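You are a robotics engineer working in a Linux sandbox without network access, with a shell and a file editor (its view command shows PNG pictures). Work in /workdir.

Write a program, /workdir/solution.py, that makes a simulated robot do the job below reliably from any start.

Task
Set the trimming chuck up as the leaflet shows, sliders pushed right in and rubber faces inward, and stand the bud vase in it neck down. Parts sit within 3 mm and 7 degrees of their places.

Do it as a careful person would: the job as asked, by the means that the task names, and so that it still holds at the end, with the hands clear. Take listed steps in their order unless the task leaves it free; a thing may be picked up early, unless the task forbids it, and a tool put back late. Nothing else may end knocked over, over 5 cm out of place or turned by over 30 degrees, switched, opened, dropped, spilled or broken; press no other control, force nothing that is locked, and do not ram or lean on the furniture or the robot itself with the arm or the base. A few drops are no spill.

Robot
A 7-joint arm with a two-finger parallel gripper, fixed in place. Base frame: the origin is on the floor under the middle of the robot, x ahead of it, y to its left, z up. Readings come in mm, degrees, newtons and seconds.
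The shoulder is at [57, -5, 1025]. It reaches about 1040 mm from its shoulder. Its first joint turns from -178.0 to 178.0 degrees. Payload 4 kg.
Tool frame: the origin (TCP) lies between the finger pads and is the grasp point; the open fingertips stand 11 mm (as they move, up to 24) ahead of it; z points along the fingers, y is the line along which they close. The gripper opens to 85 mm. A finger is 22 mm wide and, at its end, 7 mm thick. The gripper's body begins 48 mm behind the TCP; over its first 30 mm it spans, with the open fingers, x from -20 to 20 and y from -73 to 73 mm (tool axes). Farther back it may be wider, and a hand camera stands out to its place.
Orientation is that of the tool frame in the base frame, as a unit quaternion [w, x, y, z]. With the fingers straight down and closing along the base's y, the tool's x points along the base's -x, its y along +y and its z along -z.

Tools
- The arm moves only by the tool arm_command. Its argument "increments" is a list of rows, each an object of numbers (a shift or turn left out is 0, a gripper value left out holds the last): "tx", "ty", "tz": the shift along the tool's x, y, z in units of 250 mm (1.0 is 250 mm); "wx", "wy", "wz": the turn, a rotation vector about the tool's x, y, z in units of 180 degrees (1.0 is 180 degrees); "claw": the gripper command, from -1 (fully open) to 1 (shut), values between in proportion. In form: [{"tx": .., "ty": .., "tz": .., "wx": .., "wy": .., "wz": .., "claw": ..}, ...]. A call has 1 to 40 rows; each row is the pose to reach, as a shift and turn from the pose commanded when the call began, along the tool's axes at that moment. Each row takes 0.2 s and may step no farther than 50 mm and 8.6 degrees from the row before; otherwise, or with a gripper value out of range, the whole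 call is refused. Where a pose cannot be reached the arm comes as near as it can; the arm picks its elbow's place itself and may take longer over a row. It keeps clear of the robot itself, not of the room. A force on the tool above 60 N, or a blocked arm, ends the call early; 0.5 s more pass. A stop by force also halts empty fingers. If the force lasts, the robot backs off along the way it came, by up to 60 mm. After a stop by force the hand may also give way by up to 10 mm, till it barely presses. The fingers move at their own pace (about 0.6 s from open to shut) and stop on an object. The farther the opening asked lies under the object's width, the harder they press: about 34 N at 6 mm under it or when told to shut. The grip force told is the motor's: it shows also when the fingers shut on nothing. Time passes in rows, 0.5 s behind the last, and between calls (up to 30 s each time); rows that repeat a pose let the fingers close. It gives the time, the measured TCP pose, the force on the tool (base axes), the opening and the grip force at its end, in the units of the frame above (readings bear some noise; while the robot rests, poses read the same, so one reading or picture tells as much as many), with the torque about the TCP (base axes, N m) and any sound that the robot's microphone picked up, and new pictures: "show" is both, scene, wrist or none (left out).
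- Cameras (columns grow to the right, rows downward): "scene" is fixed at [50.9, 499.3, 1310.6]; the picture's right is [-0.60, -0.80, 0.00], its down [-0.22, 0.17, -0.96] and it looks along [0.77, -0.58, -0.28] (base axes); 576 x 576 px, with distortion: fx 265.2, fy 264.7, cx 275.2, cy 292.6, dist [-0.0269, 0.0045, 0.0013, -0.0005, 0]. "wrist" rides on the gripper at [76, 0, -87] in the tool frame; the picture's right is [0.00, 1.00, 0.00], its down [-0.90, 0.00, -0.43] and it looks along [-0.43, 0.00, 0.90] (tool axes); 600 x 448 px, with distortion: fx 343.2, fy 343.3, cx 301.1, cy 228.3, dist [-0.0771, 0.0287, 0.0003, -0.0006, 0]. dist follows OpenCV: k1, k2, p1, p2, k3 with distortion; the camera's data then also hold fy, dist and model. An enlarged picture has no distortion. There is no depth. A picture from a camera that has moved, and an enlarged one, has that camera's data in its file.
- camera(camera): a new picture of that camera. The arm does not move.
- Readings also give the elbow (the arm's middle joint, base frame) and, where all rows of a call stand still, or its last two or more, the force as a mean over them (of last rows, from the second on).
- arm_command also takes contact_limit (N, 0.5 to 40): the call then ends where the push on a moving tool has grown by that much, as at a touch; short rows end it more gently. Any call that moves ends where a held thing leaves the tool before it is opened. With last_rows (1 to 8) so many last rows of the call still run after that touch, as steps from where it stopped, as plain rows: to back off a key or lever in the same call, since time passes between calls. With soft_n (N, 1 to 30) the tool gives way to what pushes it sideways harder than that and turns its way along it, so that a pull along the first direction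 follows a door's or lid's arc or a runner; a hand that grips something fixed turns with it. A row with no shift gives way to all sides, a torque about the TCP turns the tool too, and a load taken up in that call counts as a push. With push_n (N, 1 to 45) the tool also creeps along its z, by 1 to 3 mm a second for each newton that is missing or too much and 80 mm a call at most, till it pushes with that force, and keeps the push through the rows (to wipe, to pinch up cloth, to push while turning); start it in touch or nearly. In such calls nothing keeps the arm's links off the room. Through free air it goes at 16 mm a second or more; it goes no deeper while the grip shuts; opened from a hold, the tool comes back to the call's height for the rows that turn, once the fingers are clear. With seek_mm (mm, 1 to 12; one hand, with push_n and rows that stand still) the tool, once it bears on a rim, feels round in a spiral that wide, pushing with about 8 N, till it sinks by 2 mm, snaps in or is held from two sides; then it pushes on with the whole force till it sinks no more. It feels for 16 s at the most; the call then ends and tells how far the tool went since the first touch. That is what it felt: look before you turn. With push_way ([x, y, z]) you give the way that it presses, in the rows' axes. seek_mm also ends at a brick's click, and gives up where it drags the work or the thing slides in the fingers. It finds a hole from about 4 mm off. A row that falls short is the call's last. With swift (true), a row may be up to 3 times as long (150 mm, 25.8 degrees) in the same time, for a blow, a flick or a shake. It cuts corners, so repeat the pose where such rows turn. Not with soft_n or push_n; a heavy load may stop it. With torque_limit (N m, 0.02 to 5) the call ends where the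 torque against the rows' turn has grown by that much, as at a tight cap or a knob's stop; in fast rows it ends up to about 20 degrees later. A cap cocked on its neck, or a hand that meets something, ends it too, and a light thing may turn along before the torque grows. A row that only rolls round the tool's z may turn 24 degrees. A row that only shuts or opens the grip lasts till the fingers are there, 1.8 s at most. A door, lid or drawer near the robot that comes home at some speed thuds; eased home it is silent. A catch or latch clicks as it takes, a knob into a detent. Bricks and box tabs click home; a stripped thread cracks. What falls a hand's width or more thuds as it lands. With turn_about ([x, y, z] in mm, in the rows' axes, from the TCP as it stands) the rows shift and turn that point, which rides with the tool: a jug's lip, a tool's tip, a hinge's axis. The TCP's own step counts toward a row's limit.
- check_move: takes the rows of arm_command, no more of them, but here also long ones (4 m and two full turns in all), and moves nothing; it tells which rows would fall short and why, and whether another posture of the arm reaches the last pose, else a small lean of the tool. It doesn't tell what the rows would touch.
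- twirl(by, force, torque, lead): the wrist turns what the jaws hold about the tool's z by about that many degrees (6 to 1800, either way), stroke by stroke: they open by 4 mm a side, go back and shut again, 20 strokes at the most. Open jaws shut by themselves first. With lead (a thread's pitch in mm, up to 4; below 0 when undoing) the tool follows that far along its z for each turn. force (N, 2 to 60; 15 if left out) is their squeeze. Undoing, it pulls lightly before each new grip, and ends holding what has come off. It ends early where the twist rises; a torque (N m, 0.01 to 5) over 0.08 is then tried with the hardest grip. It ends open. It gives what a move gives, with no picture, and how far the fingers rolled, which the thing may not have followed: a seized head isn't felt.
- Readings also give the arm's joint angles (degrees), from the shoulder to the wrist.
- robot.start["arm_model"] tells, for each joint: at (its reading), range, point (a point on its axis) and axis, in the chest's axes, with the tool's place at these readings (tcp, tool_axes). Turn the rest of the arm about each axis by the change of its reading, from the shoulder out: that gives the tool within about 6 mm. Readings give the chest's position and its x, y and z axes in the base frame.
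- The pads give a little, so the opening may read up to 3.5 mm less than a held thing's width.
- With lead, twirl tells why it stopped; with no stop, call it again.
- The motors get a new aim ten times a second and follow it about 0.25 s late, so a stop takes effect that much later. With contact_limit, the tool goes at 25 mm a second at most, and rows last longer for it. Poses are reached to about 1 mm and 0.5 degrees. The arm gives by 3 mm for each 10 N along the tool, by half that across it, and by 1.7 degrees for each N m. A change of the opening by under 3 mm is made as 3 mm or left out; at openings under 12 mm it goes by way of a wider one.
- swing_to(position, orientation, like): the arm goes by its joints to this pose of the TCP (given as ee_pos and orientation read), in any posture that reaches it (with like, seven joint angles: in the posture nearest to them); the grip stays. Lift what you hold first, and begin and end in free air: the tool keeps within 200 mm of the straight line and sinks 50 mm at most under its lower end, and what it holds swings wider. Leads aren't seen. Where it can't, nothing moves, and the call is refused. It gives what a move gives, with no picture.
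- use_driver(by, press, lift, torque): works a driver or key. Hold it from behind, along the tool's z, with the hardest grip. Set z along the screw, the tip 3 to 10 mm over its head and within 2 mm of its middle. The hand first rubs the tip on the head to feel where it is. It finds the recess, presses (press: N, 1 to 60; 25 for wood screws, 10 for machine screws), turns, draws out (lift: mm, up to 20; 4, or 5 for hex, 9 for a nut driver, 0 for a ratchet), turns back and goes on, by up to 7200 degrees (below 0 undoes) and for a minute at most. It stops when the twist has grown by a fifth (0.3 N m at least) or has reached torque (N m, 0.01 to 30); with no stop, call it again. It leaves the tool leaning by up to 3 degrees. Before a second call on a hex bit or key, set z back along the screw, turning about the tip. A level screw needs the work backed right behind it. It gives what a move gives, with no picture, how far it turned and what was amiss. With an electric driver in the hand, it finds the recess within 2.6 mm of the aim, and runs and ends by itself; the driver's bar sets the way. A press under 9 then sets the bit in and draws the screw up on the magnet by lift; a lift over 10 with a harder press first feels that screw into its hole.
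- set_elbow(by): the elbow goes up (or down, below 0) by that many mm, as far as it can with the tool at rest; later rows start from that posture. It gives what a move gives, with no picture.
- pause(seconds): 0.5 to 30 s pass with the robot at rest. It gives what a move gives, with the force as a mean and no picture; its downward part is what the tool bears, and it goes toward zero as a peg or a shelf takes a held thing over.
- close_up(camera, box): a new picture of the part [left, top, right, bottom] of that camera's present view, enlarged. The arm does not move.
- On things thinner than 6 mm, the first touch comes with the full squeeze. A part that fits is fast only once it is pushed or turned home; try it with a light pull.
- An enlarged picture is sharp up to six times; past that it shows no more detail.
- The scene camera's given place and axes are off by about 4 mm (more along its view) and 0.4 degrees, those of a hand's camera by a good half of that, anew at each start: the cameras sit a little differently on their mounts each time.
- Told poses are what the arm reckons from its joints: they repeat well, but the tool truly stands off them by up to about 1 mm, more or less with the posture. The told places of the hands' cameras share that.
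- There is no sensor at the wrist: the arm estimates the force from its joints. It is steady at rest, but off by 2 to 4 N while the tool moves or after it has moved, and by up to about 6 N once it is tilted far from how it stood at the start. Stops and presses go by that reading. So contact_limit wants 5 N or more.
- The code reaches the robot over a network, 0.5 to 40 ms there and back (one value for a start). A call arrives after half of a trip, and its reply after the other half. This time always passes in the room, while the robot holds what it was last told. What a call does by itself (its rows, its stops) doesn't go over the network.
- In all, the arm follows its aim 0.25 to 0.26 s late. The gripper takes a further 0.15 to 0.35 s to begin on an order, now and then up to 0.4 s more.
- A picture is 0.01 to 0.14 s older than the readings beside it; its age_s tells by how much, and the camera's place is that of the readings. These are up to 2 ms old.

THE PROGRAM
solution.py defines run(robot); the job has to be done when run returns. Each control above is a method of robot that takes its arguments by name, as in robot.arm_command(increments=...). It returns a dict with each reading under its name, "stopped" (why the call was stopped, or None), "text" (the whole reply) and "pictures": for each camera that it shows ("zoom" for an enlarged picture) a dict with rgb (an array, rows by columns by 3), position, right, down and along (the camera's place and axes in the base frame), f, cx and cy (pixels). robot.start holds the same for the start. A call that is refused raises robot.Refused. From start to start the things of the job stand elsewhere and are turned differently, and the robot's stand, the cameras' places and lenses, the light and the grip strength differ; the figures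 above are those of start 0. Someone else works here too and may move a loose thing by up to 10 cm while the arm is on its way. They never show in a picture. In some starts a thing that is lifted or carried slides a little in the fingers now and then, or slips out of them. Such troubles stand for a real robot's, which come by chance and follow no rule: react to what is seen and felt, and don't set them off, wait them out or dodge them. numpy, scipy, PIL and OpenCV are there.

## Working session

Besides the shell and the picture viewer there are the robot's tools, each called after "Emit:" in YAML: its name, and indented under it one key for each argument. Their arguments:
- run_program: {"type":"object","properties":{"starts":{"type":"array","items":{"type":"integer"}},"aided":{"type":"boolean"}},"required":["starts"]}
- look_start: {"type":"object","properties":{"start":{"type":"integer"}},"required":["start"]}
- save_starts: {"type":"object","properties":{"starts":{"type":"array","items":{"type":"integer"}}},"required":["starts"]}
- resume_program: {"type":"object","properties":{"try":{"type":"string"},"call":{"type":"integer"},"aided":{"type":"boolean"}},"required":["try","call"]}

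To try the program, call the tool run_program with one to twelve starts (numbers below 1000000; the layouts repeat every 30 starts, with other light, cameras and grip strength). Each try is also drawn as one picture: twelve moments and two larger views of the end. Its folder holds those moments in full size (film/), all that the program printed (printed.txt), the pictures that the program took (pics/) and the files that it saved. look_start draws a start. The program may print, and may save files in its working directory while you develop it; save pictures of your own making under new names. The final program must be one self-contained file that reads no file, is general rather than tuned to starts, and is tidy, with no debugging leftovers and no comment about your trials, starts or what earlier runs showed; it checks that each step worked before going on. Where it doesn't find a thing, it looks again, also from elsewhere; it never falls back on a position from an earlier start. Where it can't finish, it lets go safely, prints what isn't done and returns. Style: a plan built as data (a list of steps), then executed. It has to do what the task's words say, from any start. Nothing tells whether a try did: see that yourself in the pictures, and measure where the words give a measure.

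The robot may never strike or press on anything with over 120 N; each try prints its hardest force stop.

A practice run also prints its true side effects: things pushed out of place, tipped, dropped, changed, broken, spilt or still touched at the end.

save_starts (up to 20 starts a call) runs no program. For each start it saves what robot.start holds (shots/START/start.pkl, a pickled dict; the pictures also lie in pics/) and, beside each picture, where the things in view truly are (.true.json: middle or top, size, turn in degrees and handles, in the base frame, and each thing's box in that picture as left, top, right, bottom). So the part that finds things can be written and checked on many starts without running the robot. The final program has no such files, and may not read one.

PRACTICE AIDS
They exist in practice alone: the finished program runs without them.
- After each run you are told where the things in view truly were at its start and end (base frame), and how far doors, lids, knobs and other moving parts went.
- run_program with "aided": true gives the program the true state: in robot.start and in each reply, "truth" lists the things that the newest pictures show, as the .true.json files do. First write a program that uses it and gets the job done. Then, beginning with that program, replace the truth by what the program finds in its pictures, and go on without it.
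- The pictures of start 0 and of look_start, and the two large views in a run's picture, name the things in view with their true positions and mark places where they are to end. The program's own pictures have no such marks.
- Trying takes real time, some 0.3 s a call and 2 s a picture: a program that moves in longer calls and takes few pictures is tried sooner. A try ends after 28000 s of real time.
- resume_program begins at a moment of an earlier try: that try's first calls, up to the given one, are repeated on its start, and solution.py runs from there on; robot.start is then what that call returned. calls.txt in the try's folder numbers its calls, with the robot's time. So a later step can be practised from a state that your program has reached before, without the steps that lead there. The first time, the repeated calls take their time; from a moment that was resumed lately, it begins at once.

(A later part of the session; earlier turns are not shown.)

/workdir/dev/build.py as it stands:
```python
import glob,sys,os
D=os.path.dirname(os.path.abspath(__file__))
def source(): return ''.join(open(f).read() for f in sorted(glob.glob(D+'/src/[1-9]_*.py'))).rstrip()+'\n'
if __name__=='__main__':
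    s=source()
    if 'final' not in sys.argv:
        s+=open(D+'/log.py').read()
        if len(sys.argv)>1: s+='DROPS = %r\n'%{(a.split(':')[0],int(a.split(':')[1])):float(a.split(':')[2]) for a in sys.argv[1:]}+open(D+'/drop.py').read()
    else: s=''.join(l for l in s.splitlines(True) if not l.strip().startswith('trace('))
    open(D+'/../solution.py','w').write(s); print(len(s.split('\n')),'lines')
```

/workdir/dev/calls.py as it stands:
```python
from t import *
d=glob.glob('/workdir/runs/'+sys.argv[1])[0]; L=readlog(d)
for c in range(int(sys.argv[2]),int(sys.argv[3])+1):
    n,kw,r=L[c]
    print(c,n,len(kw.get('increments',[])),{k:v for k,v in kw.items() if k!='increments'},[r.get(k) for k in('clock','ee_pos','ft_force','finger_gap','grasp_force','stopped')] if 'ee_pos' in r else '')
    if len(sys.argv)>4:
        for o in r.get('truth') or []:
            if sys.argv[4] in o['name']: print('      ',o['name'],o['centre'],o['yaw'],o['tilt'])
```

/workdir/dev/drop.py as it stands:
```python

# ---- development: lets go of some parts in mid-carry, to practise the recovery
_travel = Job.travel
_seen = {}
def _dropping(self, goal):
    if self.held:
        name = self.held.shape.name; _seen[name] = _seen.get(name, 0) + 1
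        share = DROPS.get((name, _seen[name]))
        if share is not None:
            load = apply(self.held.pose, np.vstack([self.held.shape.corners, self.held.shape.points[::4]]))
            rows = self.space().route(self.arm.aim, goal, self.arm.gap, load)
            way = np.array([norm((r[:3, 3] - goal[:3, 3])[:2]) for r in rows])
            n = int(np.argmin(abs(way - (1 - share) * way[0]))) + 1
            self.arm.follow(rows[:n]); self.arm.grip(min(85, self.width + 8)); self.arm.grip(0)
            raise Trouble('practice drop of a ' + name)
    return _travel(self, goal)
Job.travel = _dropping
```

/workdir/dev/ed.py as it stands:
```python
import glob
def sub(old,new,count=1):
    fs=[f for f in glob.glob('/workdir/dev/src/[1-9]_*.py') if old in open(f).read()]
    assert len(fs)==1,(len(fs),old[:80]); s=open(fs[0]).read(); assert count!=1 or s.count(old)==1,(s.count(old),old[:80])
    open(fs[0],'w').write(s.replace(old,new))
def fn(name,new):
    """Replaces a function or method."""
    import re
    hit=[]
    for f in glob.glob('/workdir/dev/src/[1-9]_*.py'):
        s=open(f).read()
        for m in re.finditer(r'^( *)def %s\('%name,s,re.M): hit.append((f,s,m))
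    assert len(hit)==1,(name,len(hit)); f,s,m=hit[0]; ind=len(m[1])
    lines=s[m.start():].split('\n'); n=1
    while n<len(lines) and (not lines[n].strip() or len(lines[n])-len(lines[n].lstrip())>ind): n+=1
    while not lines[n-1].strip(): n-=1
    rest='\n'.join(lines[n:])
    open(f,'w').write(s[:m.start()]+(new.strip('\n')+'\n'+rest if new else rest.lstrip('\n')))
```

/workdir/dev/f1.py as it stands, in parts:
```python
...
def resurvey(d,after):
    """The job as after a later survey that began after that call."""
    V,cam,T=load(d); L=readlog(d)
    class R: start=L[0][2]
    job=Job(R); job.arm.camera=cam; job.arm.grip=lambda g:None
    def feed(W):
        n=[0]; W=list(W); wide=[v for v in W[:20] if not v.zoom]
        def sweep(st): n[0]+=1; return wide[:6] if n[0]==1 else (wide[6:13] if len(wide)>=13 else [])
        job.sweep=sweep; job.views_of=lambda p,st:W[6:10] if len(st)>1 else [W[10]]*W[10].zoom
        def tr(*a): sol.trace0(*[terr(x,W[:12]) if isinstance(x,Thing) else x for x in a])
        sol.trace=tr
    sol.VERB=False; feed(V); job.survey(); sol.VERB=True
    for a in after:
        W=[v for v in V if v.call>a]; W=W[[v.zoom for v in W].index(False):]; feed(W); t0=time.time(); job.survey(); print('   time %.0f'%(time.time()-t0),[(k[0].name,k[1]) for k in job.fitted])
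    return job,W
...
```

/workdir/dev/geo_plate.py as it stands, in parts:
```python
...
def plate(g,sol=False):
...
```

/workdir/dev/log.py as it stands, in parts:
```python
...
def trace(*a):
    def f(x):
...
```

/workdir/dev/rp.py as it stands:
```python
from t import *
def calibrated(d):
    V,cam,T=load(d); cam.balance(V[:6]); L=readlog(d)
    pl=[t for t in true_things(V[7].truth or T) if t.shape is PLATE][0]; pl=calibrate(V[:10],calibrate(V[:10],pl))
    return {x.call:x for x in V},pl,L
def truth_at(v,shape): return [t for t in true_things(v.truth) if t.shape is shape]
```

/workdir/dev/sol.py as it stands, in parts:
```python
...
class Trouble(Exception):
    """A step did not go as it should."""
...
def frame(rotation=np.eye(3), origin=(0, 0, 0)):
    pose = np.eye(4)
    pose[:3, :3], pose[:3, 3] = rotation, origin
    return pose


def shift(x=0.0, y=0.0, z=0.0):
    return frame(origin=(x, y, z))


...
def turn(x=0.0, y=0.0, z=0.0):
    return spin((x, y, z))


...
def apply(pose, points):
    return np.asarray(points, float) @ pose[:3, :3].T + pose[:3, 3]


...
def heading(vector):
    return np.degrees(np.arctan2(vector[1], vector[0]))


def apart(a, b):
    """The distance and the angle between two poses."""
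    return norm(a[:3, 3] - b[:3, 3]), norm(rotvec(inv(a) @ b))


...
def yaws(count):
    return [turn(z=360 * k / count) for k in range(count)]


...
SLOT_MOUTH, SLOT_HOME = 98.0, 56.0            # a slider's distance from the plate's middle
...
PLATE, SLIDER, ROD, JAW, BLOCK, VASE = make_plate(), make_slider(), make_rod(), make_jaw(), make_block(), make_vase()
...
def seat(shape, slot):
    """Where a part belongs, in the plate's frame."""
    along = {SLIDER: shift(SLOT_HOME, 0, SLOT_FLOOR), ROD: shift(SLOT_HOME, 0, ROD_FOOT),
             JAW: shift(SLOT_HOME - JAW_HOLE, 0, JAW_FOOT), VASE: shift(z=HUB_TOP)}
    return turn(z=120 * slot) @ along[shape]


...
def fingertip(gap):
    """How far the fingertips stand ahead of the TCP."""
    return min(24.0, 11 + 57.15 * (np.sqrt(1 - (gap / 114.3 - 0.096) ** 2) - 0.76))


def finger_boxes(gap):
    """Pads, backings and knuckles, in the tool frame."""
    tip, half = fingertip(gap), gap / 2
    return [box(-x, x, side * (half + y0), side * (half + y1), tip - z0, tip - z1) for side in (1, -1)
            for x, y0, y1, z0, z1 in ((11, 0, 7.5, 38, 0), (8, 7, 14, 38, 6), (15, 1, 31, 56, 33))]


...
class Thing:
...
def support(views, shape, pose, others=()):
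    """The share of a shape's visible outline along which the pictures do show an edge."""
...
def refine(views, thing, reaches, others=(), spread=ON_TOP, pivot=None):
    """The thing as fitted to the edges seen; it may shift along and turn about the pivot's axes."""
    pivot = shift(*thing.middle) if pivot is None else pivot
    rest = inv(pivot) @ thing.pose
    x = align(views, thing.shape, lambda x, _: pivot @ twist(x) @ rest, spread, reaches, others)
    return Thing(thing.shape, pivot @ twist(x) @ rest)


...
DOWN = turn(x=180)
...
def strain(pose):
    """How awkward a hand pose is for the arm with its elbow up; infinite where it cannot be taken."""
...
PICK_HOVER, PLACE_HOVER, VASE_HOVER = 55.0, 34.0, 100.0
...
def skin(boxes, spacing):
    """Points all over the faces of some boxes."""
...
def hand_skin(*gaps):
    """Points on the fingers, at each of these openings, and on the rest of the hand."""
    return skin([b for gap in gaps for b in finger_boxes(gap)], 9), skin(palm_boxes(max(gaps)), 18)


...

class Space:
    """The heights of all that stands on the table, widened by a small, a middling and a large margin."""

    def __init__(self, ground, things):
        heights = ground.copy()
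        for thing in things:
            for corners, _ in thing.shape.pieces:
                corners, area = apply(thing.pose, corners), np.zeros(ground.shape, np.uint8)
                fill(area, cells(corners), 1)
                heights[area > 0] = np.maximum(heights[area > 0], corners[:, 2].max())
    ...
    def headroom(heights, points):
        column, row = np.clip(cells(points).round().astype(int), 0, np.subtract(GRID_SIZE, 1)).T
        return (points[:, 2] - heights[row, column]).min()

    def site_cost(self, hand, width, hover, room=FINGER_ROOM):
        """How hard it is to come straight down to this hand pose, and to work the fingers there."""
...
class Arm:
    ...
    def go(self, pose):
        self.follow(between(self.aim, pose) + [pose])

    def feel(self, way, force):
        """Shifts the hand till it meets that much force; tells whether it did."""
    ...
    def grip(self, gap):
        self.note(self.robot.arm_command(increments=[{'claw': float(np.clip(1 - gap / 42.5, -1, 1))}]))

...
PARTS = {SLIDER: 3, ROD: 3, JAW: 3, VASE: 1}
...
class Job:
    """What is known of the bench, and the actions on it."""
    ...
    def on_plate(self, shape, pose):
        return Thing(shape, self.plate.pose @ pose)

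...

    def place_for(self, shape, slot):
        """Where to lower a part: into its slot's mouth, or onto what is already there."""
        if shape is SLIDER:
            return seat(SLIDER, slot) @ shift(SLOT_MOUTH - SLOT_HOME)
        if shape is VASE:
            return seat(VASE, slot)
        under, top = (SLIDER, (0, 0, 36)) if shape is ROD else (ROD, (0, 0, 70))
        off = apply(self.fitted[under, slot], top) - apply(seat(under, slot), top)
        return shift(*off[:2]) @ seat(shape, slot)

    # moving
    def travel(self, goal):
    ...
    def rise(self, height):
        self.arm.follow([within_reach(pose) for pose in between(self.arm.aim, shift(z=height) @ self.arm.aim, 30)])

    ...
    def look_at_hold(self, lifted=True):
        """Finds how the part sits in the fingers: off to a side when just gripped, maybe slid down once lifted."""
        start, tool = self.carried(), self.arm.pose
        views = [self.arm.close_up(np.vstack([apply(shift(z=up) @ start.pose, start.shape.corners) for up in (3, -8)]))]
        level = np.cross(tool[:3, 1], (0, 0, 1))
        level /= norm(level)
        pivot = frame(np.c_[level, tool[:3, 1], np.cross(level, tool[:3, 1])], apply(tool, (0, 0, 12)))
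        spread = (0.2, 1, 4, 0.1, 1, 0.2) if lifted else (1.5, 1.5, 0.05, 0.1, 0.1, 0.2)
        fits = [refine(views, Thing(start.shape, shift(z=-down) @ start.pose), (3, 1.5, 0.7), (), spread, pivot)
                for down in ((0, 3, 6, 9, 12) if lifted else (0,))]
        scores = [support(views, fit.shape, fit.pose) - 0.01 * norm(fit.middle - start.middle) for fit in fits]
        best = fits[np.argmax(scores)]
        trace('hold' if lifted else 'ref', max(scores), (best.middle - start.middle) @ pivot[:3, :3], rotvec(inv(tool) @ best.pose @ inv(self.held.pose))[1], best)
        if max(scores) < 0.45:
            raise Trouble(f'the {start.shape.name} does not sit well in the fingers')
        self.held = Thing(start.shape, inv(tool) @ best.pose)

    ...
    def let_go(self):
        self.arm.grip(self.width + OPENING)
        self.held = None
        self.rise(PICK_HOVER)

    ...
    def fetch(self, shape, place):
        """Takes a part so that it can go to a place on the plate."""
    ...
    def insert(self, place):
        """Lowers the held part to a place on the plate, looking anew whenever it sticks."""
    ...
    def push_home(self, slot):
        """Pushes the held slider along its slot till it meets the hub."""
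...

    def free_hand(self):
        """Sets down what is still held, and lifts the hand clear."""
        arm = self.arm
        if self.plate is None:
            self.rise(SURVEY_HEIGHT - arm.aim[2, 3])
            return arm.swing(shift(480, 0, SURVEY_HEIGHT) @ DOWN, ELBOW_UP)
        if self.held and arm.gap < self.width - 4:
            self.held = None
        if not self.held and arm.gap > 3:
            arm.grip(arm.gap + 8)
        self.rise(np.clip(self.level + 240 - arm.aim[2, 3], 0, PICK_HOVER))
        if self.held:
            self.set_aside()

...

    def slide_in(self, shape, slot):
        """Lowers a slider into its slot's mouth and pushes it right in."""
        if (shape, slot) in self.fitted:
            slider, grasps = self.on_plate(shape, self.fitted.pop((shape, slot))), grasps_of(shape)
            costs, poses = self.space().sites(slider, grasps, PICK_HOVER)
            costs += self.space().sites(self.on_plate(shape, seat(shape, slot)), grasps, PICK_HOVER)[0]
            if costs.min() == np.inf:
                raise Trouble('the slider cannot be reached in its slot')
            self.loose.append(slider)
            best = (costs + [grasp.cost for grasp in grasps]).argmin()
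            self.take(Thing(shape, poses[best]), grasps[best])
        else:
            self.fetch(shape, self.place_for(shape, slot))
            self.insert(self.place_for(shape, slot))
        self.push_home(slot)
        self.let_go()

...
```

```bash
cd /workdir; for s in 019_start19 019_start17 019_start26; do grep -A9 "STEP stand the vase" runs/$s/trace.txt | cut -c1-150; a=$(grep "hold.*vase" runs/$s/trace.txt | tail -1 | awk '{print $1}'); python3 dev/calls.py $s $a $((a+5)) "" | grep -E "^[0-9]|vase|plate|jaw" | cut -c1-130; done
```

```text
178 STEP stand the vase neck down between the jaws
178 choose [565.2 -211.4 793.8] cost 0.00 0.30 width 56 lean 0.00 None
181 look 0.97 vase-true[-0.1 -0.0 0.5] t0/0
184 gripped 55.70 [-0.5 -0.1 0.3]
185 ref 0.76 [-0.1 0.1 -0.0] -0.01 vase-true[-0.6 -0.0 0.4] t0/0
188 plate 0.82 [-0.1 0.1 0.3] -0.05
189 hold 0.81 [-0.6 -0.4 -1.3] 0.75 vase-true[0.1 0.5 -1.1] t1/0
191 lowered True [0.2 0.1 0.4]
194 plate 0.71 [-0.1 0.0 -0.1] 0.04
194 confirm 0 0.90 [-0.6 -1.4 0.2] [0.4 0.2 -0.0] vase-true[0.1 0.6 -0.8] t0/0
189 close_up 0 {'camera': 'wrist', 'box': [157, 171, 446, 387]} 
       chuck plate [558.0, 3.0, 753.0] -88.0 0
       chuck jaw [579.0, 43.0, 835.0] 62.0 6
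       chuck jaw [582.0, -36.0, 836.0] -58.0 5
       chuck jaw [512.0, 1.0, 836.0] -178.0 5
       upturned bud vase [558.0, 4.0, 919.0] 28.0 0
190 arm_command 2 {} [248.7, [558.3, 3.8, 969.4], [0.2, 1.4, -0.1], 55.7, 24.6, None]
       chuck plate [558.0, 3.0, 753.0] -88.0 0
       chuck jaw [579.0, 43.0, 835.0] 62.0 6
       chuck jaw [582.0, -36.0, 836.0] -58.0 5
       chuck jaw [512.0, 1.0, 836.0] -178.0 5
       upturned bud vase [558.0, 3.0, 915.0] 28.0 1
191 arm_command 3 {'contact_limit': 7} [253.5, [558.3, 3.9, 875.3], [-1.6, 0.9, -0.1], 55.7, 24.8, "stopped in row 3: the force on
       chuck plate [558.0, 3.0, 753.0] -88.0 0
       chuck jaw [580.0, 45.0, 836.0] 62.0 4
       chuck jaw [583.0, -37.0, 836.0] -58.0 5
       chuck jaw [510.0, 1.0, 836.0] -178.0 4
       upturned bud vase [557.0, 3.0, 820.0] 28.0 1
192 arm_command 1 {} [254.6, [558.3, 3.9, 875.3], [-0.8, 0.7, -0.9], 71.0, 0.1, None]
       chuck plate [558.0, 3.0, 753.0] -88.0 0
       chuck jaw [580.0, 44.0, 836.0] 62.0 5
       chuck jaw [583.0, -36.0, 836.0] -58.0 5
       chuck jaw [509.0, 1.0, 836.0] -178.0 3
       upturned bud vase [556.0, 3.0, 820.0] 28.0 0
193 arm_command 2 {} [255.5, [557.9, 3.4, 929.9], [0.8, 1.2, -0.4], 71.0, 0.0, None]
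       chuck plate [558.0, 3.0, 753.0] -88.0 0
       chuck jaw [580.0, 44.0, 836.0] 62.0 5
       chuck jaw [583.0, -36.0, 836.0] -58.0 5
       chuck jaw [509.0, 1.0, 836.0] -178.0 3
       upturned bud vase [556.0, 3.0, 820.0] 28.0 0
194 close_up 0 {'camera': 'wrist', 'box': [82, 0, 519, 326]} 
       chuck plate [558.0, 3.0, 753.0] -88.0 0
       chuck jaw [580.0, 44.0, 836.0] 62.0 5
       chuck jaw [583.0, -36.0, 836.0] -58.0 5
       chuck jaw [509.0, 1.0, 836.0] -178.0 3
       upturned bud vase [556.0, 3.0, 820.0] 28.0 0
192 STEP stand the vase neck down between the jaws
192 choose [698.3 -133.7 793.6] cost 0.00 0.30 width 56 lean 0.00 None
195 look 0.96 vase-true[1.2 0.9 0.4] t0/0
198 gripped 56.00 [0.1 -0.4 0.5]
199 ref 0.79 [0.3 0.1 -0.0] -0.00 vase-true[1.4 0.4 0.3] t0/0
202 plate 0.88 [0.2 0.3 -0.2] -0.01
203 hold 0.85 [-0.3 0.5 -0.1] 0.51 vase-true[1.5 0.5 -0.3] t0/0
205 lowered True [0.3 -0.0 0.4]
208 plate 0.80 [-0.1 0.1 -0.2] -0.01
208 confirm 0 0.93 [-0.8 1.2 0.0] [-0.0 -0.4 0.0] vase-true[1.3 1.1 -0.2] t0/0
203 close_up 0 {'camera': 'wrist', 'box': [167, 166, 450, 378]} 
       chuck plate [586.0, 103.0, 753.0] -90.0 0
       chuck jaw [609.0, 143.0, 836.0] 60.0 4
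       chuck jaw [539.0, 103.0, 836.0] 180.0 5
       chuck jaw [608.0, 63.0, 836.0] -60.0 6
       upturned bud vase [585.0, 102.0, 920.0] -56.0 0
204 arm_command 2 {} [266.8, [587.3, 103.5, 970.9], [-2.4, 0.2, -1.9], 56.0, 29.8, None]
       chuck plate [586.0, 103.0, 753.0] -90.0 0
       chuck jaw [609.0, 143.0, 836.0] 60.0 4
       chuck jaw [539.0, 103.0, 836.0] 180.0 5
       chuck jaw [608.0, 63.0, 836.0] -60.0 6
       upturned bud vase [585.0, 103.0, 916.0] -56.0 1
205 arm_command 3 {'contact_limit': 7} [271.6, [587.2, 103.9, 875.2], [-2.9, 0.2, 0.4], 56.0, 29.6, "stopped in row 3: the force o
       chuck plate [586.0, 103.0, 753.0] -90.0 0
       chuck jaw [610.0, 144.0, 836.0] 60.0 3
       chuck jaw [538.0, 103.0, 836.0] 180.0 4
       chuck jaw [609.0, 62.0, 836.0] -60.0 5
       upturned bud vase [585.0, 103.0, 820.0] -56.0 1
206 arm_command 1 {} [272.7, [587.2, 103.9, 875.2], [-2.4, 0.2, 0.4], 70.8, 0.0, None]
       chuck plate [586.0, 103.0, 753.0] -90.0 0
       chuck jaw [609.0, 143.0, 836.0] 60.0 5
       chuck jaw [537.0, 103.0, 836.0] 180.0 3
       chuck jaw [609.0, 62.0, 836.0] -60.0 5
       upturned bud vase [584.0, 102.0, 820.0] -56.0 0
207 arm_command 2 {} [273.6, [586.5, 103.9, 930.0], [-2.6, 0.6, 0.6], 70.8, 0.1, None]
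       chuck plate [586.0, 103.0, 753.0] -90.0 0
       chuck jaw [609.0, 143.0, 836.0] 60.0 5
       chuck jaw [537.0, 103.0, 836.0] 180.0 3
       chuck jaw [609.0, 62.0, 836.0] -60.0 5
       upturned bud vase [584.0, 102.0, 820.0] -56.0 0
208 close_up 0 {'camera': 'wrist', 'box': [66, 0, 536, 351]} 
       chuck plate [586.0, 103.0, 753.0] -90.0 0
       chuck jaw [609.0, 143.0, 836.0] 60.0 5
       chuck jaw [537.0, 103.0, 836.0] 180.0 3
       chuck jaw [609.0, 62.0, 836.0] -60.0 5
       upturned bud vase [584.0, 102.0, 820.0] -56.0 0
178 STEP stand the vase neck down between the jaws
178 choose [780.2 -47.8 793.4] cost 0.72 0.38 width 56 lean 15.00 None
181 look 0.95 vase-true[-0.1 -0.0 0.1] t0/0
184 gripped 54.30 [0.2 0.1 -0.5]
185 ref 0.88 [-0.2 0.0 -0.0] -0.03 vase-true[-0.8 0.1 0.1] t0/0
188 plate 0.88 [-0.1 0.5 0.1] 0.05
189 hold 0.85 [0.9 0.2 -4.8] -0.74 vase-true[-0.5 0.9 -0.2] t1/1
191 lowered True [0.1 -0.9 0.1]
194 plate 0.86 [-0.2 -0.7 -0.2] -0.01
194 confirm 0 0.97 [-0.6 -0.3 -0.3] [-0.4 0.1 -0.0] vase-true[-0.7 0.0 -0.7] t0/0
189 close_up 0 {'camera': 'wrist', 'box': [175, 198, 422, 382]} 
       chuck plate [664.0, 154.0, 753.0] -92.0 0
       chuck jaw [617.0, 157.0, 836.0] 178.0 4
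       chuck jaw [689.0, 193.0, 835.0] 58.0 6
       chuck jaw [686.0, 114.0, 836.0] -62.0 5
       upturned bud vase [663.0, 155.0, 915.0] 28.0 1
190 arm_command 2 {} [241.9, [660.7, 158.8, 971.8], [-0.8, 1.2, -2.0], 54.0, 24.1, None]
       chuck plate [664.0, 154.0, 753.0] -92.0 0
       chuck jaw [617.0, 157.0, 836.0] 178.0 4
       chuck jaw [689.0, 193.0, 835.0] 58.0 6
       chuck jaw [686.0, 114.0, 836.0] -62.0 5
       upturned bud vase [664.0, 155.0, 911.0] 28.0 0
191 arm_command 3 {'contact_limit': 7} [246.5, [660.8, 157.8, 880.5], [-3.5, 0.2, 0.2], 54.0, 23.5, "stopped in row 3: the force o
       chuck plate [664.0, 154.0, 753.0] -92.0 0
       chuck jaw [617.0, 157.0, 836.0] 178.0 4
       chuck jaw [689.0, 194.0, 836.0] 58.0 5
       chuck jaw [687.0, 112.0, 836.0] -62.0 3
       upturned bud vase [664.0, 154.0, 820.0] 28.0 0
192 arm_command 1 {} [247.6, [660.8, 157.8, 880.5], [-2.8, 0.3, -0.1], 69.5, 0.1, None]
       chuck plate [664.0, 154.0, 753.0] -92.0 0
       chuck jaw [616.0, 157.0, 836.0] 178.0 4
       chuck jaw [689.0, 194.0, 836.0] 58.0 5
       chuck jaw [687.0, 112.0, 836.0] -62.0 4
       upturned bud vase [664.0, 154.0, 820.0] 28.0 0
193 arm_command 2 {} [248.5, [660.1, 158.2, 935.4], [1.2, 0.8, -1.6], 69.5, 0.0, None]
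       chuck plate [664.0, 154.0, 753.0] -92.0 0
       chuck jaw [616.0, 157.0, 836.0] 178.0 4
       chuck jaw [689.0, 194.0, 836.0] 58.0 5
       chuck jaw [687.0, 112.0, 836.0] -62.0 4
       upturned bud vase [664.0, 154.0, 820.0] 28.0 0
194 close_up 0 {'camera': 'wrist', 'box': [92, 71, 505, 379]} 
       chuck plate [664.0, 154.0, 753.0] -92.0 0
       chuck jaw [616.0, 157.0, 836.0] 178.0 4
       chuck jaw [689.0, 194.0, 836.0] 58.0 5
       chuck jaw [687.0, 112.0, 836.0] -62.0 4
       upturned bud vase [664.0, 154.0, 820.0] 28.0 0
```

```bash
cd /workdir; python3 - <<'E'
import sys; sys.path.insert(0,'dev')
from ed import *
fn('place_for','''
    def place_for(self, shape, slot):
        """Where to lower a part: a slider into its slot's mouth, a jaw onto its rod as that leans."""
        if shape is SLIDER:
            return seat(SLIDER, slot) @ shift(SLOT_MOUTH - SLOT_HOME)
        if shape is JAW:
            off = apply(self.fitted[ROD, slot], (0, 0, 70)) - apply(seat(ROD, slot), (0, 0, 70))
            return shift(*off[:2]) @ seat(JAW, slot)
        return seat(shape, slot)
''')
sub("""        spread = (0.2, 1, 4, 0.1, 1, 0.2) if lifted else (1.5, 1.5, 0.05, 0.1, 0.1, 0.2)
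        fits = [refine(views, Thing(start.shape, shift(z=-down) @ start.pose), (3, 1.5, 0.7), (), spread, pivot)
                for down in ((0, 3, 6, 9, 12) if lifted else (0,))]
        scores = [support(views, fit.shape, fit.pose) - 0.01 * norm(fit.middle - start.middle) for fit in fits]
        best = fits[np.argmax(scores)]
""","""        for swing in (1, 0.1):      # a tilt too small to be sure of counts as none
            spread = (0.2, 1, 4, 0.1, swing, 0.2) if lifted else (1.5, 1.5, 0.05, 0.1, 0.1, 0.2)
            fits = [refine(views, Thing(start.shape, shift(z=-down) @ start.pose), (3, 1.5, 0.7), (), spread, pivot)
                    for down in ((0, 3, 6, 9, 12) if lifted else (0,))]
            scores = [support(views, fit.shape, fit.pose) - 0.01 * norm(fit.middle - start.middle) for fit in fits]
            best = fits[np.argmax(scores)]
            if not lifted or apart(best.pose, start.pose)[1] > 1.5:
                break
""")
sub('''class Space:
''','''def shoves():
    """Poses of the shut fingers just behind a slider, in the slider's frame."""
    poses, fingers = [], skin(finger_boxes(0), 3)
    for yaw, pitch in product(yaws(4), range(-45, 46, 15)):
        pose = yaw @ DOWN @ turn(y=pitch) @ shift(z=-fingertip(0))
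        points = apply(pose, fingers)
        points -= (0, 0, points[:, 2].min())
        front = points[(points[:, 2] < 17) & (abs(points[:, 1]) < 10), 0].min()
        poses.append(shift(22 - front, 0, 19 - apply(pose, fingers)[:, 2].min()) @ pose)
    return poses


class Space:
''')
fn('slide_in','''
    def slide_in(self, shape, slot):
        """Lowers a slider into its slot's mouth and pushes it right in."""
        if (shape, slot) in self.fitted:
            return self.shove(slot)
        self.fetch(shape, self.place_for(shape, slot))
        self.insert(self.place_for(shape, slot))
        self.push_home(slot)
        self.let_go()
''')
sub('''    def free_hand(self):''','''    def shove(self, slot):
        """Pushes a slider that is already in its slot right in, with the shut fingers."""
        slider, space = self.on_plate(SLIDER, self.fitted[SLIDER, slot]), self.space()
        way = self.on_plate(SLIDER, seat(SLIDER, slot)).middle - slider.middle
        hands = [slider.pose @ pose for pose in shoves()]
        costs = [space.site_cost(hand, 0, PICK_HOVER) + strain(shift(*way) @ hand) for hand in hands]
        if min(costs) == np.inf:
            raise Trouble('the slider cannot be reached in its slot')
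        trace('shove', min(costs), way)
        self.arm.grip(0)
        self.travel(shift(z=PICK_HOVER) @ hands[np.argmin(costs)])
        if self.arm.feel((0, 0, -PICK_HOVER), 7):
            raise Trouble('the fingers met something on their way behind the slider')
        self.arm.feel(-slider.pose[:3, 0] * (norm(way) + 12), 8)
        self.arm.go(shift(*slider.pose[:3, 0] * 8) @ self.arm.aim)
        self.rise(PICK_HOVER)

    def free_hand(self):''')
E
cat > dev/s1.py <<'E'
from f1 import *
for run in ('019_start20','019_start16','019_start27','018_start29'):
    job,W=resurvey(glob.glob('/workdir/runs/'+run)[0],[])
    job.loose=[]
    for stage in ((SLIDER,),(SLIDER,ROD),(SLIDER,ROD,JAW),(SLIDER,ROD,JAW,VASE)):
        out=[]
        for slot in range(3):
          for off in (3,20,42):
            job.fitted={(s,k):turn(z=120*k)@shift(off*(k==slot and s is not VASE))@seat(s,0) for s in stage for k in range(PARTS[s])}
            sl=job.on_plate(SLIDER,job.fitted[SLIDER,slot]); sp=job.space(); H=[sl.pose@p for p in shoves()]
            c=[sp.site_cost(h,0,55) for h in H]; k=int(np.argmin(c)); out.append('%.1f(%d,%d)'%(c[k],k//7*90,k%7*15-45))
        print(run,len(stage),*out)
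E
python3 dev/s1.py
```

```text
Traceback (most recent call last):
  File "/workdir/dev/s1.py", line 3, in <module>
    job,W=resurvey(glob.glob('/workdir/runs/'+run)[0],[])
          ~~~~~~~~^^^^^^^^^^^^^^^^^^^^^^^^^^^^^^^^^^^^^^^
  File "/workdir/dev/f1.py", line 16, in resurvey
    return job,W
               ^
UnboundLocalError: cannot access local variable 'W' where it is not associated with a value
```

```bash
cd /workdir; sed -i 's/    for a in after:/    W=V\n    for a in after:/' dev/f1.py; python3 dev/s1.py
```

```text
019_start20 1 1.1(0,0) 1.1(0,0) 1.1(0,0) 1.1(180,0) 1.1(180,0) 1.1(180,0) 1.1(180,0) 1.1(180,0) 1.1(180,0)
019_start20 2 1.5(0,-15) 1.5(0,-15) 1.5(0,-15) 1.5(0,-15) 1.5(0,-15) 1.5(0,-15) 1.7(180,15) 1.7(180,15) 1.7(180,15)
019_start20 3 1.5(0,-15) 1.5(0,-15) 1.5(0,-15) 1.5(0,-15) 1.5(0,-15) 1.5(0,-15) 1.7(180,15) 1.7(180,15) 1.7(180,15)
019_start20 4 1.5(0,-15) 1.5(0,-15) 1.5(0,-15) 1.5(0,-15) 1.5(0,-15) 1.5(0,-15) 1.7(180,15) 1.7(180,15) 1.7(180,15)
019_start16 1 1.8(0,15) 1.8(0,30) 1.8(0,30) 1.1(180,0) 1.1(180,0) 1.1(180,0) 1.6(0,15) 1.8(0,15) 1.8(0,30)
019_start16 2 inf(0,-45) inf(0,-45) inf(0,-45) 1.5(180,15) 1.5(180,15) 1.5(180,15) inf(0,-45) inf(0,-45) inf(0,-45)
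019_start16 3 inf(0,-45) inf(0,-45) inf(0,-45) 1.5(180,15) 1.5(180,15) 1.5(180,15) inf(0,-45) inf(0,-45) inf(0,-45)
019_start16 4 inf(0,-45) inf(0,-45) inf(0,-45) 1.5(180,15) 1.5(180,15) 1.5(180,15) inf(0,-45) inf(0,-45) inf(0,-45)
019_start27 1 1.5(0,15) 1.8(0,15) 1.9(0,30) 1.1(180,0) 1.1(180,0) 1.1(180,0) 1.5(0,15) 1.5(0,15) 1.9(0,30)
019_start27 2 inf(0,-45) inf(0,-45) inf(0,-45) 1.5(180,15) 1.6(180,15) 1.8(180,15) inf(0,-45) inf(0,-45) inf(0,-45)
019_start27 3 inf(0,-45) inf(0,-45) inf(0,-45) 1.5(180,15) 1.6(180,15) 1.8(180,15) inf(0,-45) inf(0,-45) inf(0,-45)
019_start27 4 inf(0,-45) inf(0,-45) inf(0,-45) 1.5(180,15) 1.6(180,15) 1.8(180,15) inf(0,-45) inf(0,-45) inf(0,-45)
018_start29 1 1.1(0,0) 1.1(0,0) 1.1(0,0) 1.1(0,0) 1.1(0,0) 1.1(0,0) 1.1(180,0) 1.1(180,0) 1.1(180,0)
018_start29 2 1.5(0,-15) 1.5(0,-15) 1.6(0,-15) 1.5(0,-15) 1.5(0,-15) 1.5(0,-15) 2.1(180,0) 2.1(180,0) 2.1(180,0)
018_start29 3 1.5(0,-15) 1.5(0,-15) 1.6(0,-15) 1.5(0,-15) 1.5(0,-15) 1.5(0,-15) inf(0,-45) inf(0,-45) inf(0,-45)
018_start29 4 1.5(0,-15) 1.5(0,-15) 1.6(0,-15) 1.5(0,-15) 1.5(0,-15) 1.5(0,-15) inf(0,-45) inf(0,-45) inf(0,-45)
```

```bash
cd /workdir; python3 - <<'E'
import sys; sys.path.insert(0,'dev')
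from ed import *
sub("for yaw, pitch in product(yaws(4), range(-45, 46, 15)):\n        pose = yaw @ DOWN","for yaw, pitch in product(yaws(12), range(-60, 61, 15)):\n        pose = yaw @ DOWN")
sub("abs(points[:, 1]) < 10), 0].min()","abs(points[:, 1]) < 14), 0].min()")
E
sed -i 's#k//7\*90,k%7\*15-45#k//9*30,k%9*15-60#; s/H=\[sl.pose@p for p in shoves()\]/H=[sl.pose@p for p in SH]/; s/^for run in/SH=shoves()\nfor run in/' dev/s1.py; python3 dev/s1.py
```

```text
019_start20 1 1.1(0,0) 1.1(0,0) 1.1(0,0) 1.1(180,0) 1.1(180,0) 1.1(180,0) 1.1(150,0) 1.1(30,0) 1.1(180,0)
019_start20 2 1.5(0,-15) 1.5(0,-15) 1.5(0,-15) 1.5(0,-15) 1.5(0,-15) 1.5(0,-15) 1.7(180,15) 1.7(180,15) 1.7(180,15)
019_start20 3 1.5(0,-15) 1.5(0,-15) 1.5(0,-15) 1.5(0,-15) 1.5(0,-15) 1.5(0,-15) 1.7(180,15) 1.7(180,15) 1.7(180,15)
019_start20 4 1.5(0,-15) 1.5(0,-15) 1.5(0,-15) 1.5(0,-15) 1.5(0,-15) 1.5(0,-15) 1.7(180,15) 1.7(180,15) 1.7(180,15)
019_start16 1 1.8(0,15) 1.8(0,30) 1.8(330,30) 1.1(180,0) 1.1(150,0) 1.1(180,0) 1.6(0,15) 1.8(0,15) 1.8(30,30)
019_start16 2 inf(0,-60) inf(0,-60) inf(0,-60) 1.5(180,15) 1.5(180,15) 1.5(180,15) 3.4(150,30) inf(0,-60) inf(0,-60)
019_start16 3 inf(0,-60) inf(0,-60) inf(0,-60) 1.5(180,15) 1.5(180,15) 1.5(180,15) 3.4(150,30) inf(0,-60) inf(0,-60)
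019_start16 4 inf(0,-60) inf(0,-60) inf(0,-60) 1.5(180,15) 1.5(180,15) 1.5(180,15) 3.4(150,30) inf(0,-60) inf(0,-60)
019_start27 1 1.5(0,15) 1.8(0,15) 1.9(0,30) 1.1(150,0) 1.1(180,0) 1.1(180,0) 1.5(0,15) 1.5(0,15) 1.9(0,30)
019_start27 2 inf(0,-60) inf(0,-60) inf(0,-60) 1.5(180,15) 1.6(180,15) 1.8(180,15) inf(0,-60) inf(0,-60) inf(0,-60)
019_start27 3 inf(0,-60) inf(0,-60) inf(0,-60) 1.5(180,15) 1.6(180,15) 1.8(180,15) inf(0,-60) inf(0,-60) inf(0,-60)
019_start27 4 inf(0,-60) inf(0,-60) inf(0,-60) 1.5(180,15) 1.6(180,15) 1.8(180,15) inf(0,-60) inf(0,-60) inf(0,-60)
018_start29 1 1.1(0,0) 1.1(0,0) 1.1(0,0) 1.1(0,0) 1.1(0,0) 1.1(0,0) 1.1(150,0) 1.1(150,0) 1.1(180,0)
018_start29 2 1.5(0,-15) 1.5(0,-15) 1.6(0,-15) 1.5(0,-15) 1.5(0,-15) 1.5(0,-15) 1.7(210,15) 2.1(150,0) 2.1(180,0)
018_start29 3 1.5(0,-15) 1.5(0,-15) 1.6(0,-15) 1.5(0,-15) 1.5(0,-15) 1.5(0,-15) 1.9(210,30) inf(0,-60) 2.2(30,-45)
018_start29 4 1.5(0,-15) 1.5(0,-15) 1.6(0,-15) 1.5(0,-15) 1.5(0,-15) 1.5(0,-15) 1.9(210,30) inf(0,-60) 2.2(30,-45)
```

```bash
cd /workdir; cat > dev/s2.py <<'E'
from f1 import *
SH=shoves()
job,W=resurvey(glob.glob('/workdir/runs/019_start16')[0],[])
job.loose=[]; slot=0
job.fitted={(s,k):turn(z=120*k)@shift(3*(k==slot and s is not VASE))@seat(s,0) for s in (SLIDER,ROD) for k in range(PARTS[s])}
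sl=job.on_plate(SLIDER,job.fitted[SLIDER,slot]); sp=job.space(); print(sl.middle,heading(sl.pose[:3,0]))
for k,p in enumerate(SH):
    h=sl.pose@p; s=max(strain(h),strain(shift(z=55)@h))
    if s<np.inf:
        f,pa=(apply(h,x) for x in hand_skin(0,15)); print(k//9*30,k%9*15-60,'%.1f f %.1f p %.1f'%(s,sp.headroom(sp.tight,f),sp.headroom(sp.fair,pa)),p[:3,3])
E
python3 dev/s2.py
```

```text
[747.88 255.83 770.58] 59.98955695684273
0 15 0.3 f -13.9 p 0.2 [30.95  0.   45.03]
0 30 0.0 f -33.8 p -2.5 [28.3   0.   45.28]
0 45 0.0 f -41.1 p -13.0 [29.34  0.   43.75]
30 45 0.6 f -46.5 p -4.5 [32.11 -8.49 43.75]
90 -60 0.2 f -11.4 p 2.4 [36.   20.78 40.53]
90 -45 0.3 f -10.6 p 37.6 [36.   16.97 43.75]
90 -30 0.4 f -25.4 p 60.9 [36.   12.   45.28]
120 -30 0.9 f -40.4 p 4.2 [36.   10.39 45.28]
120 -15 0.9 f -36.2 p 3.7 [36.79  5.38 45.03]
150 -30 1.5 f -40.4 p -25.9 [32.24  6.   45.28]
150 -15 1.2 f -28.8 p 0.2 [33.61  3.11 45.03]
180 -45 0.6 f -41.1 p -13.0 [29.34 -0.   43.75]
180 -30 0.6 f -33.8 p -2.5 [28.3  -0.   45.28]
180 -15 1.0 f -13.9 p 0.2 [30.95 -0.   45.03]
210 -45 0.7 f -46.5 p -60.6 [32.11 -8.49 43.75]
270 30 0.0 f -25.4 p 51.0 [36.   12.   45.28]
270 45 0.0 f -10.6 p 50.5 [36.   16.97 43.75]
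270 60 0.0 f -11.4 p 34.1 [36.   20.78 40.53]
300 15 0.0 f -36.2 p 3.7 [36.79  5.38 45.03]
300 30 0.0 f -40.4 p 4.2 [36.   10.39 45.28]
330 15 0.0 f -28.8 p 0.2 [33.61  3.11 45.03]
330 30 0.4 f -40.4 p -2.5 [32.24  6.   45.28]
```

```bash
cd /workdir; python3 - <<'E'
import sys; sys.path.insert(0,'dev')
from ed import *
fn('shoves','''
def shoves():
    """Poses of the shut fingers a little behind a slider, in the slider's frame."""
    poses = []
    for yaw, pitch in product(yaws(4), range(-60, 61, 15)):
        pose = yaw @ DOWN @ turn(y=pitch) @ shift(z=-fingertip(0))
        points = apply(pose, hand_skin(0)[0])
        poses.append(shift(44, 0, 19 - points[:, 2].min()) @ pose)
    return poses
''')
sub("self.arm.feel(-slider.pose[:3, 0] * (norm(way) + 12), 8)","self.arm.feel(-slider.pose[:3, 0] * (norm(way) + 28), 8)")
E
sed -i 's#k//9\*30#k//9*90#' dev/s1.py; python3 dev/s1.py
```

```text
019_start20 1 0.0(0,0) 0.3(0,0) 0.3(0,0) 0.0(180,0) 0.0(180,0) 0.0(180,0) 0.0(180,0) 0.0(180,0) 0.0(180,0)
019_start20 2 0.0(0,0) 0.3(0,0) 0.3(0,0) 0.0(180,0) 0.0(180,0) 0.0(180,0) 0.0(180,0) 0.0(180,0) 0.0(180,0)
019_start20 3 0.4(0,-15) 0.7(0,-15) 1.3(0,0) 0.4(0,-15) 0.4(0,-15) 0.4(0,-15) 0.6(180,15) 0.6(180,15) 0.6(180,15)
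019_start20 4 0.4(0,-15) 0.7(0,-15) 1.3(0,0) 0.4(0,-15) 0.4(0,-15) 0.4(0,-15) 0.6(180,15) 0.6(180,15) 0.6(180,15)
019_start16 1 1.0(0,30) 1.0(0,30) 1.0(0,30) 0.3(180,0) 0.0(180,0) 0.0(180,0) 0.9(0,15) 1.0(0,15) 1.0(0,30)
019_start16 2 2.2(270,45) 2.2(270,45) 2.2(270,45) 0.3(180,0) 0.0(180,0) 0.0(180,0) inf(0,-60) inf(0,-60) inf(0,-60)
019_start16 3 2.6(270,60) 2.6(270,60) 2.6(270,60) 0.4(180,15) 0.4(180,15) 0.5(180,15) inf(0,-60) inf(0,-60) inf(0,-60)
019_start16 4 2.6(270,60) 2.6(270,60) 2.6(270,60) 0.4(180,15) 0.4(180,15) 0.5(180,15) inf(0,-60) inf(0,-60) inf(0,-60)
019_start27 1 0.8(0,15) 1.1(0,30) 1.1(0,30) 0.0(180,0) 0.0(180,0) 0.0(180,0) 0.7(0,15) 0.8(0,15) 1.1(0,30)
019_start27 2 2.2(270,45) 2.2(270,45) 2.2(270,45) 0.0(180,0) 0.0(180,0) 0.0(180,0) inf(0,-60) inf(0,-60) inf(0,-60)
019_start27 3 2.6(270,60) 2.6(270,60) 2.6(270,60) 0.5(180,15) 0.6(180,15) 0.8(180,15) inf(0,-60) inf(0,-60) inf(0,-60)
019_start27 4 2.6(270,60) 2.6(270,60) 2.6(270,60) 0.5(180,15) 0.6(180,15) 0.8(180,15) inf(0,-60) inf(0,-60) inf(0,-60)
018_start29 1 0.3(0,0) 0.3(0,0) 0.3(0,0) 0.0(0,0) 0.0(0,0) 0.0(0,0) 0.0(180,0) 0.0(180,0) 0.0(180,0)
018_start29 2 0.3(0,0) 0.3(0,0) 0.3(0,0) 0.0(0,0) 0.0(0,0) 0.0(0,0) 0.0(180,0) 0.0(180,0) 0.0(180,0)
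018_start29 3 0.4(0,-15) 0.7(0,-15) 1.2(0,-15) 0.4(0,-15) 0.4(0,-15) 0.4(0,-15) 1.0(180,0) 1.0(180,0) 1.0(180,0)
018_start29 4 0.4(0,-15) 0.7(0,-15) 1.2(0,-15) 0.4(0,-15) 0.4(0,-15) 0.4(0,-15) 1.9(0,0) 1.9(0,0) 1.0(180,0)
```

```bash
cd /workdir; python3 - <<'E'
import sys; sys.path.insert(0,'dev')
from ed import *
sub("""        points = apply(pose, hand_skin(0)[0])
        poses.append(shift(44, 0, 19 - points[:, 2].min()) @ pose)""","""        poses.append(shift(36 + 8 * abs(pose[0, 1]), 0, 19 - apply(pose, hand_skin(0)[0])[:, 2].min()) @ pose)""")
E
python3 dev/s1.py | awk '$2==3'
cat >> dev/drop.py <<'E'
_push = Job.push_home
def _short(self, slot):
    if ('short', slot + 1) in DROPS and not _seen.get(('short', slot)):
        _seen['short', slot] = 1
        out = (self.plate.pose @ seat(SLIDER, slot))[:3, 0]
        self.arm.go(shift(z=1) @ self.arm.aim); return self.arm.feel(-out * DROPS['short', slot + 1], 8)
    return _push(self, slot)
Job.push_home = _short
E
python3 dev/build.py short:1:30 short:2:3 rod:1:0.3 rod:3:0.8 jaw:1:0.85
```

```text
019_start20 3 0.7(0,-15) 1.5(0,-15) 1.5(0,-15) 0.7(0,-15) 0.7(0,-15) 0.7(0,-15) 0.9(180,15) 0.9(180,15) 0.9(180,15)
019_start16 3 2.6(270,60) 2.6(270,60) 2.6(270,60) 1.5(180,15) 0.7(180,15) 0.8(180,15) inf(0,-60) inf(0,-60) inf(0,-60)
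019_start27 3 2.6(270,60) 2.6(270,60) 2.6(270,60) 0.7(180,15) 0.9(180,15) 1.1(180,15) inf(0,-60) inf(0,-60) inf(0,-60)
018_start29 3 1.5(0,-15) 1.5(0,-15) 1.7(0,-15) 1.0(0,-30) 0.7(0,-15) 0.7(0,-15) 2.8(90,60) 2.9(90,60) 2.9(90,60)
1621 lines
```

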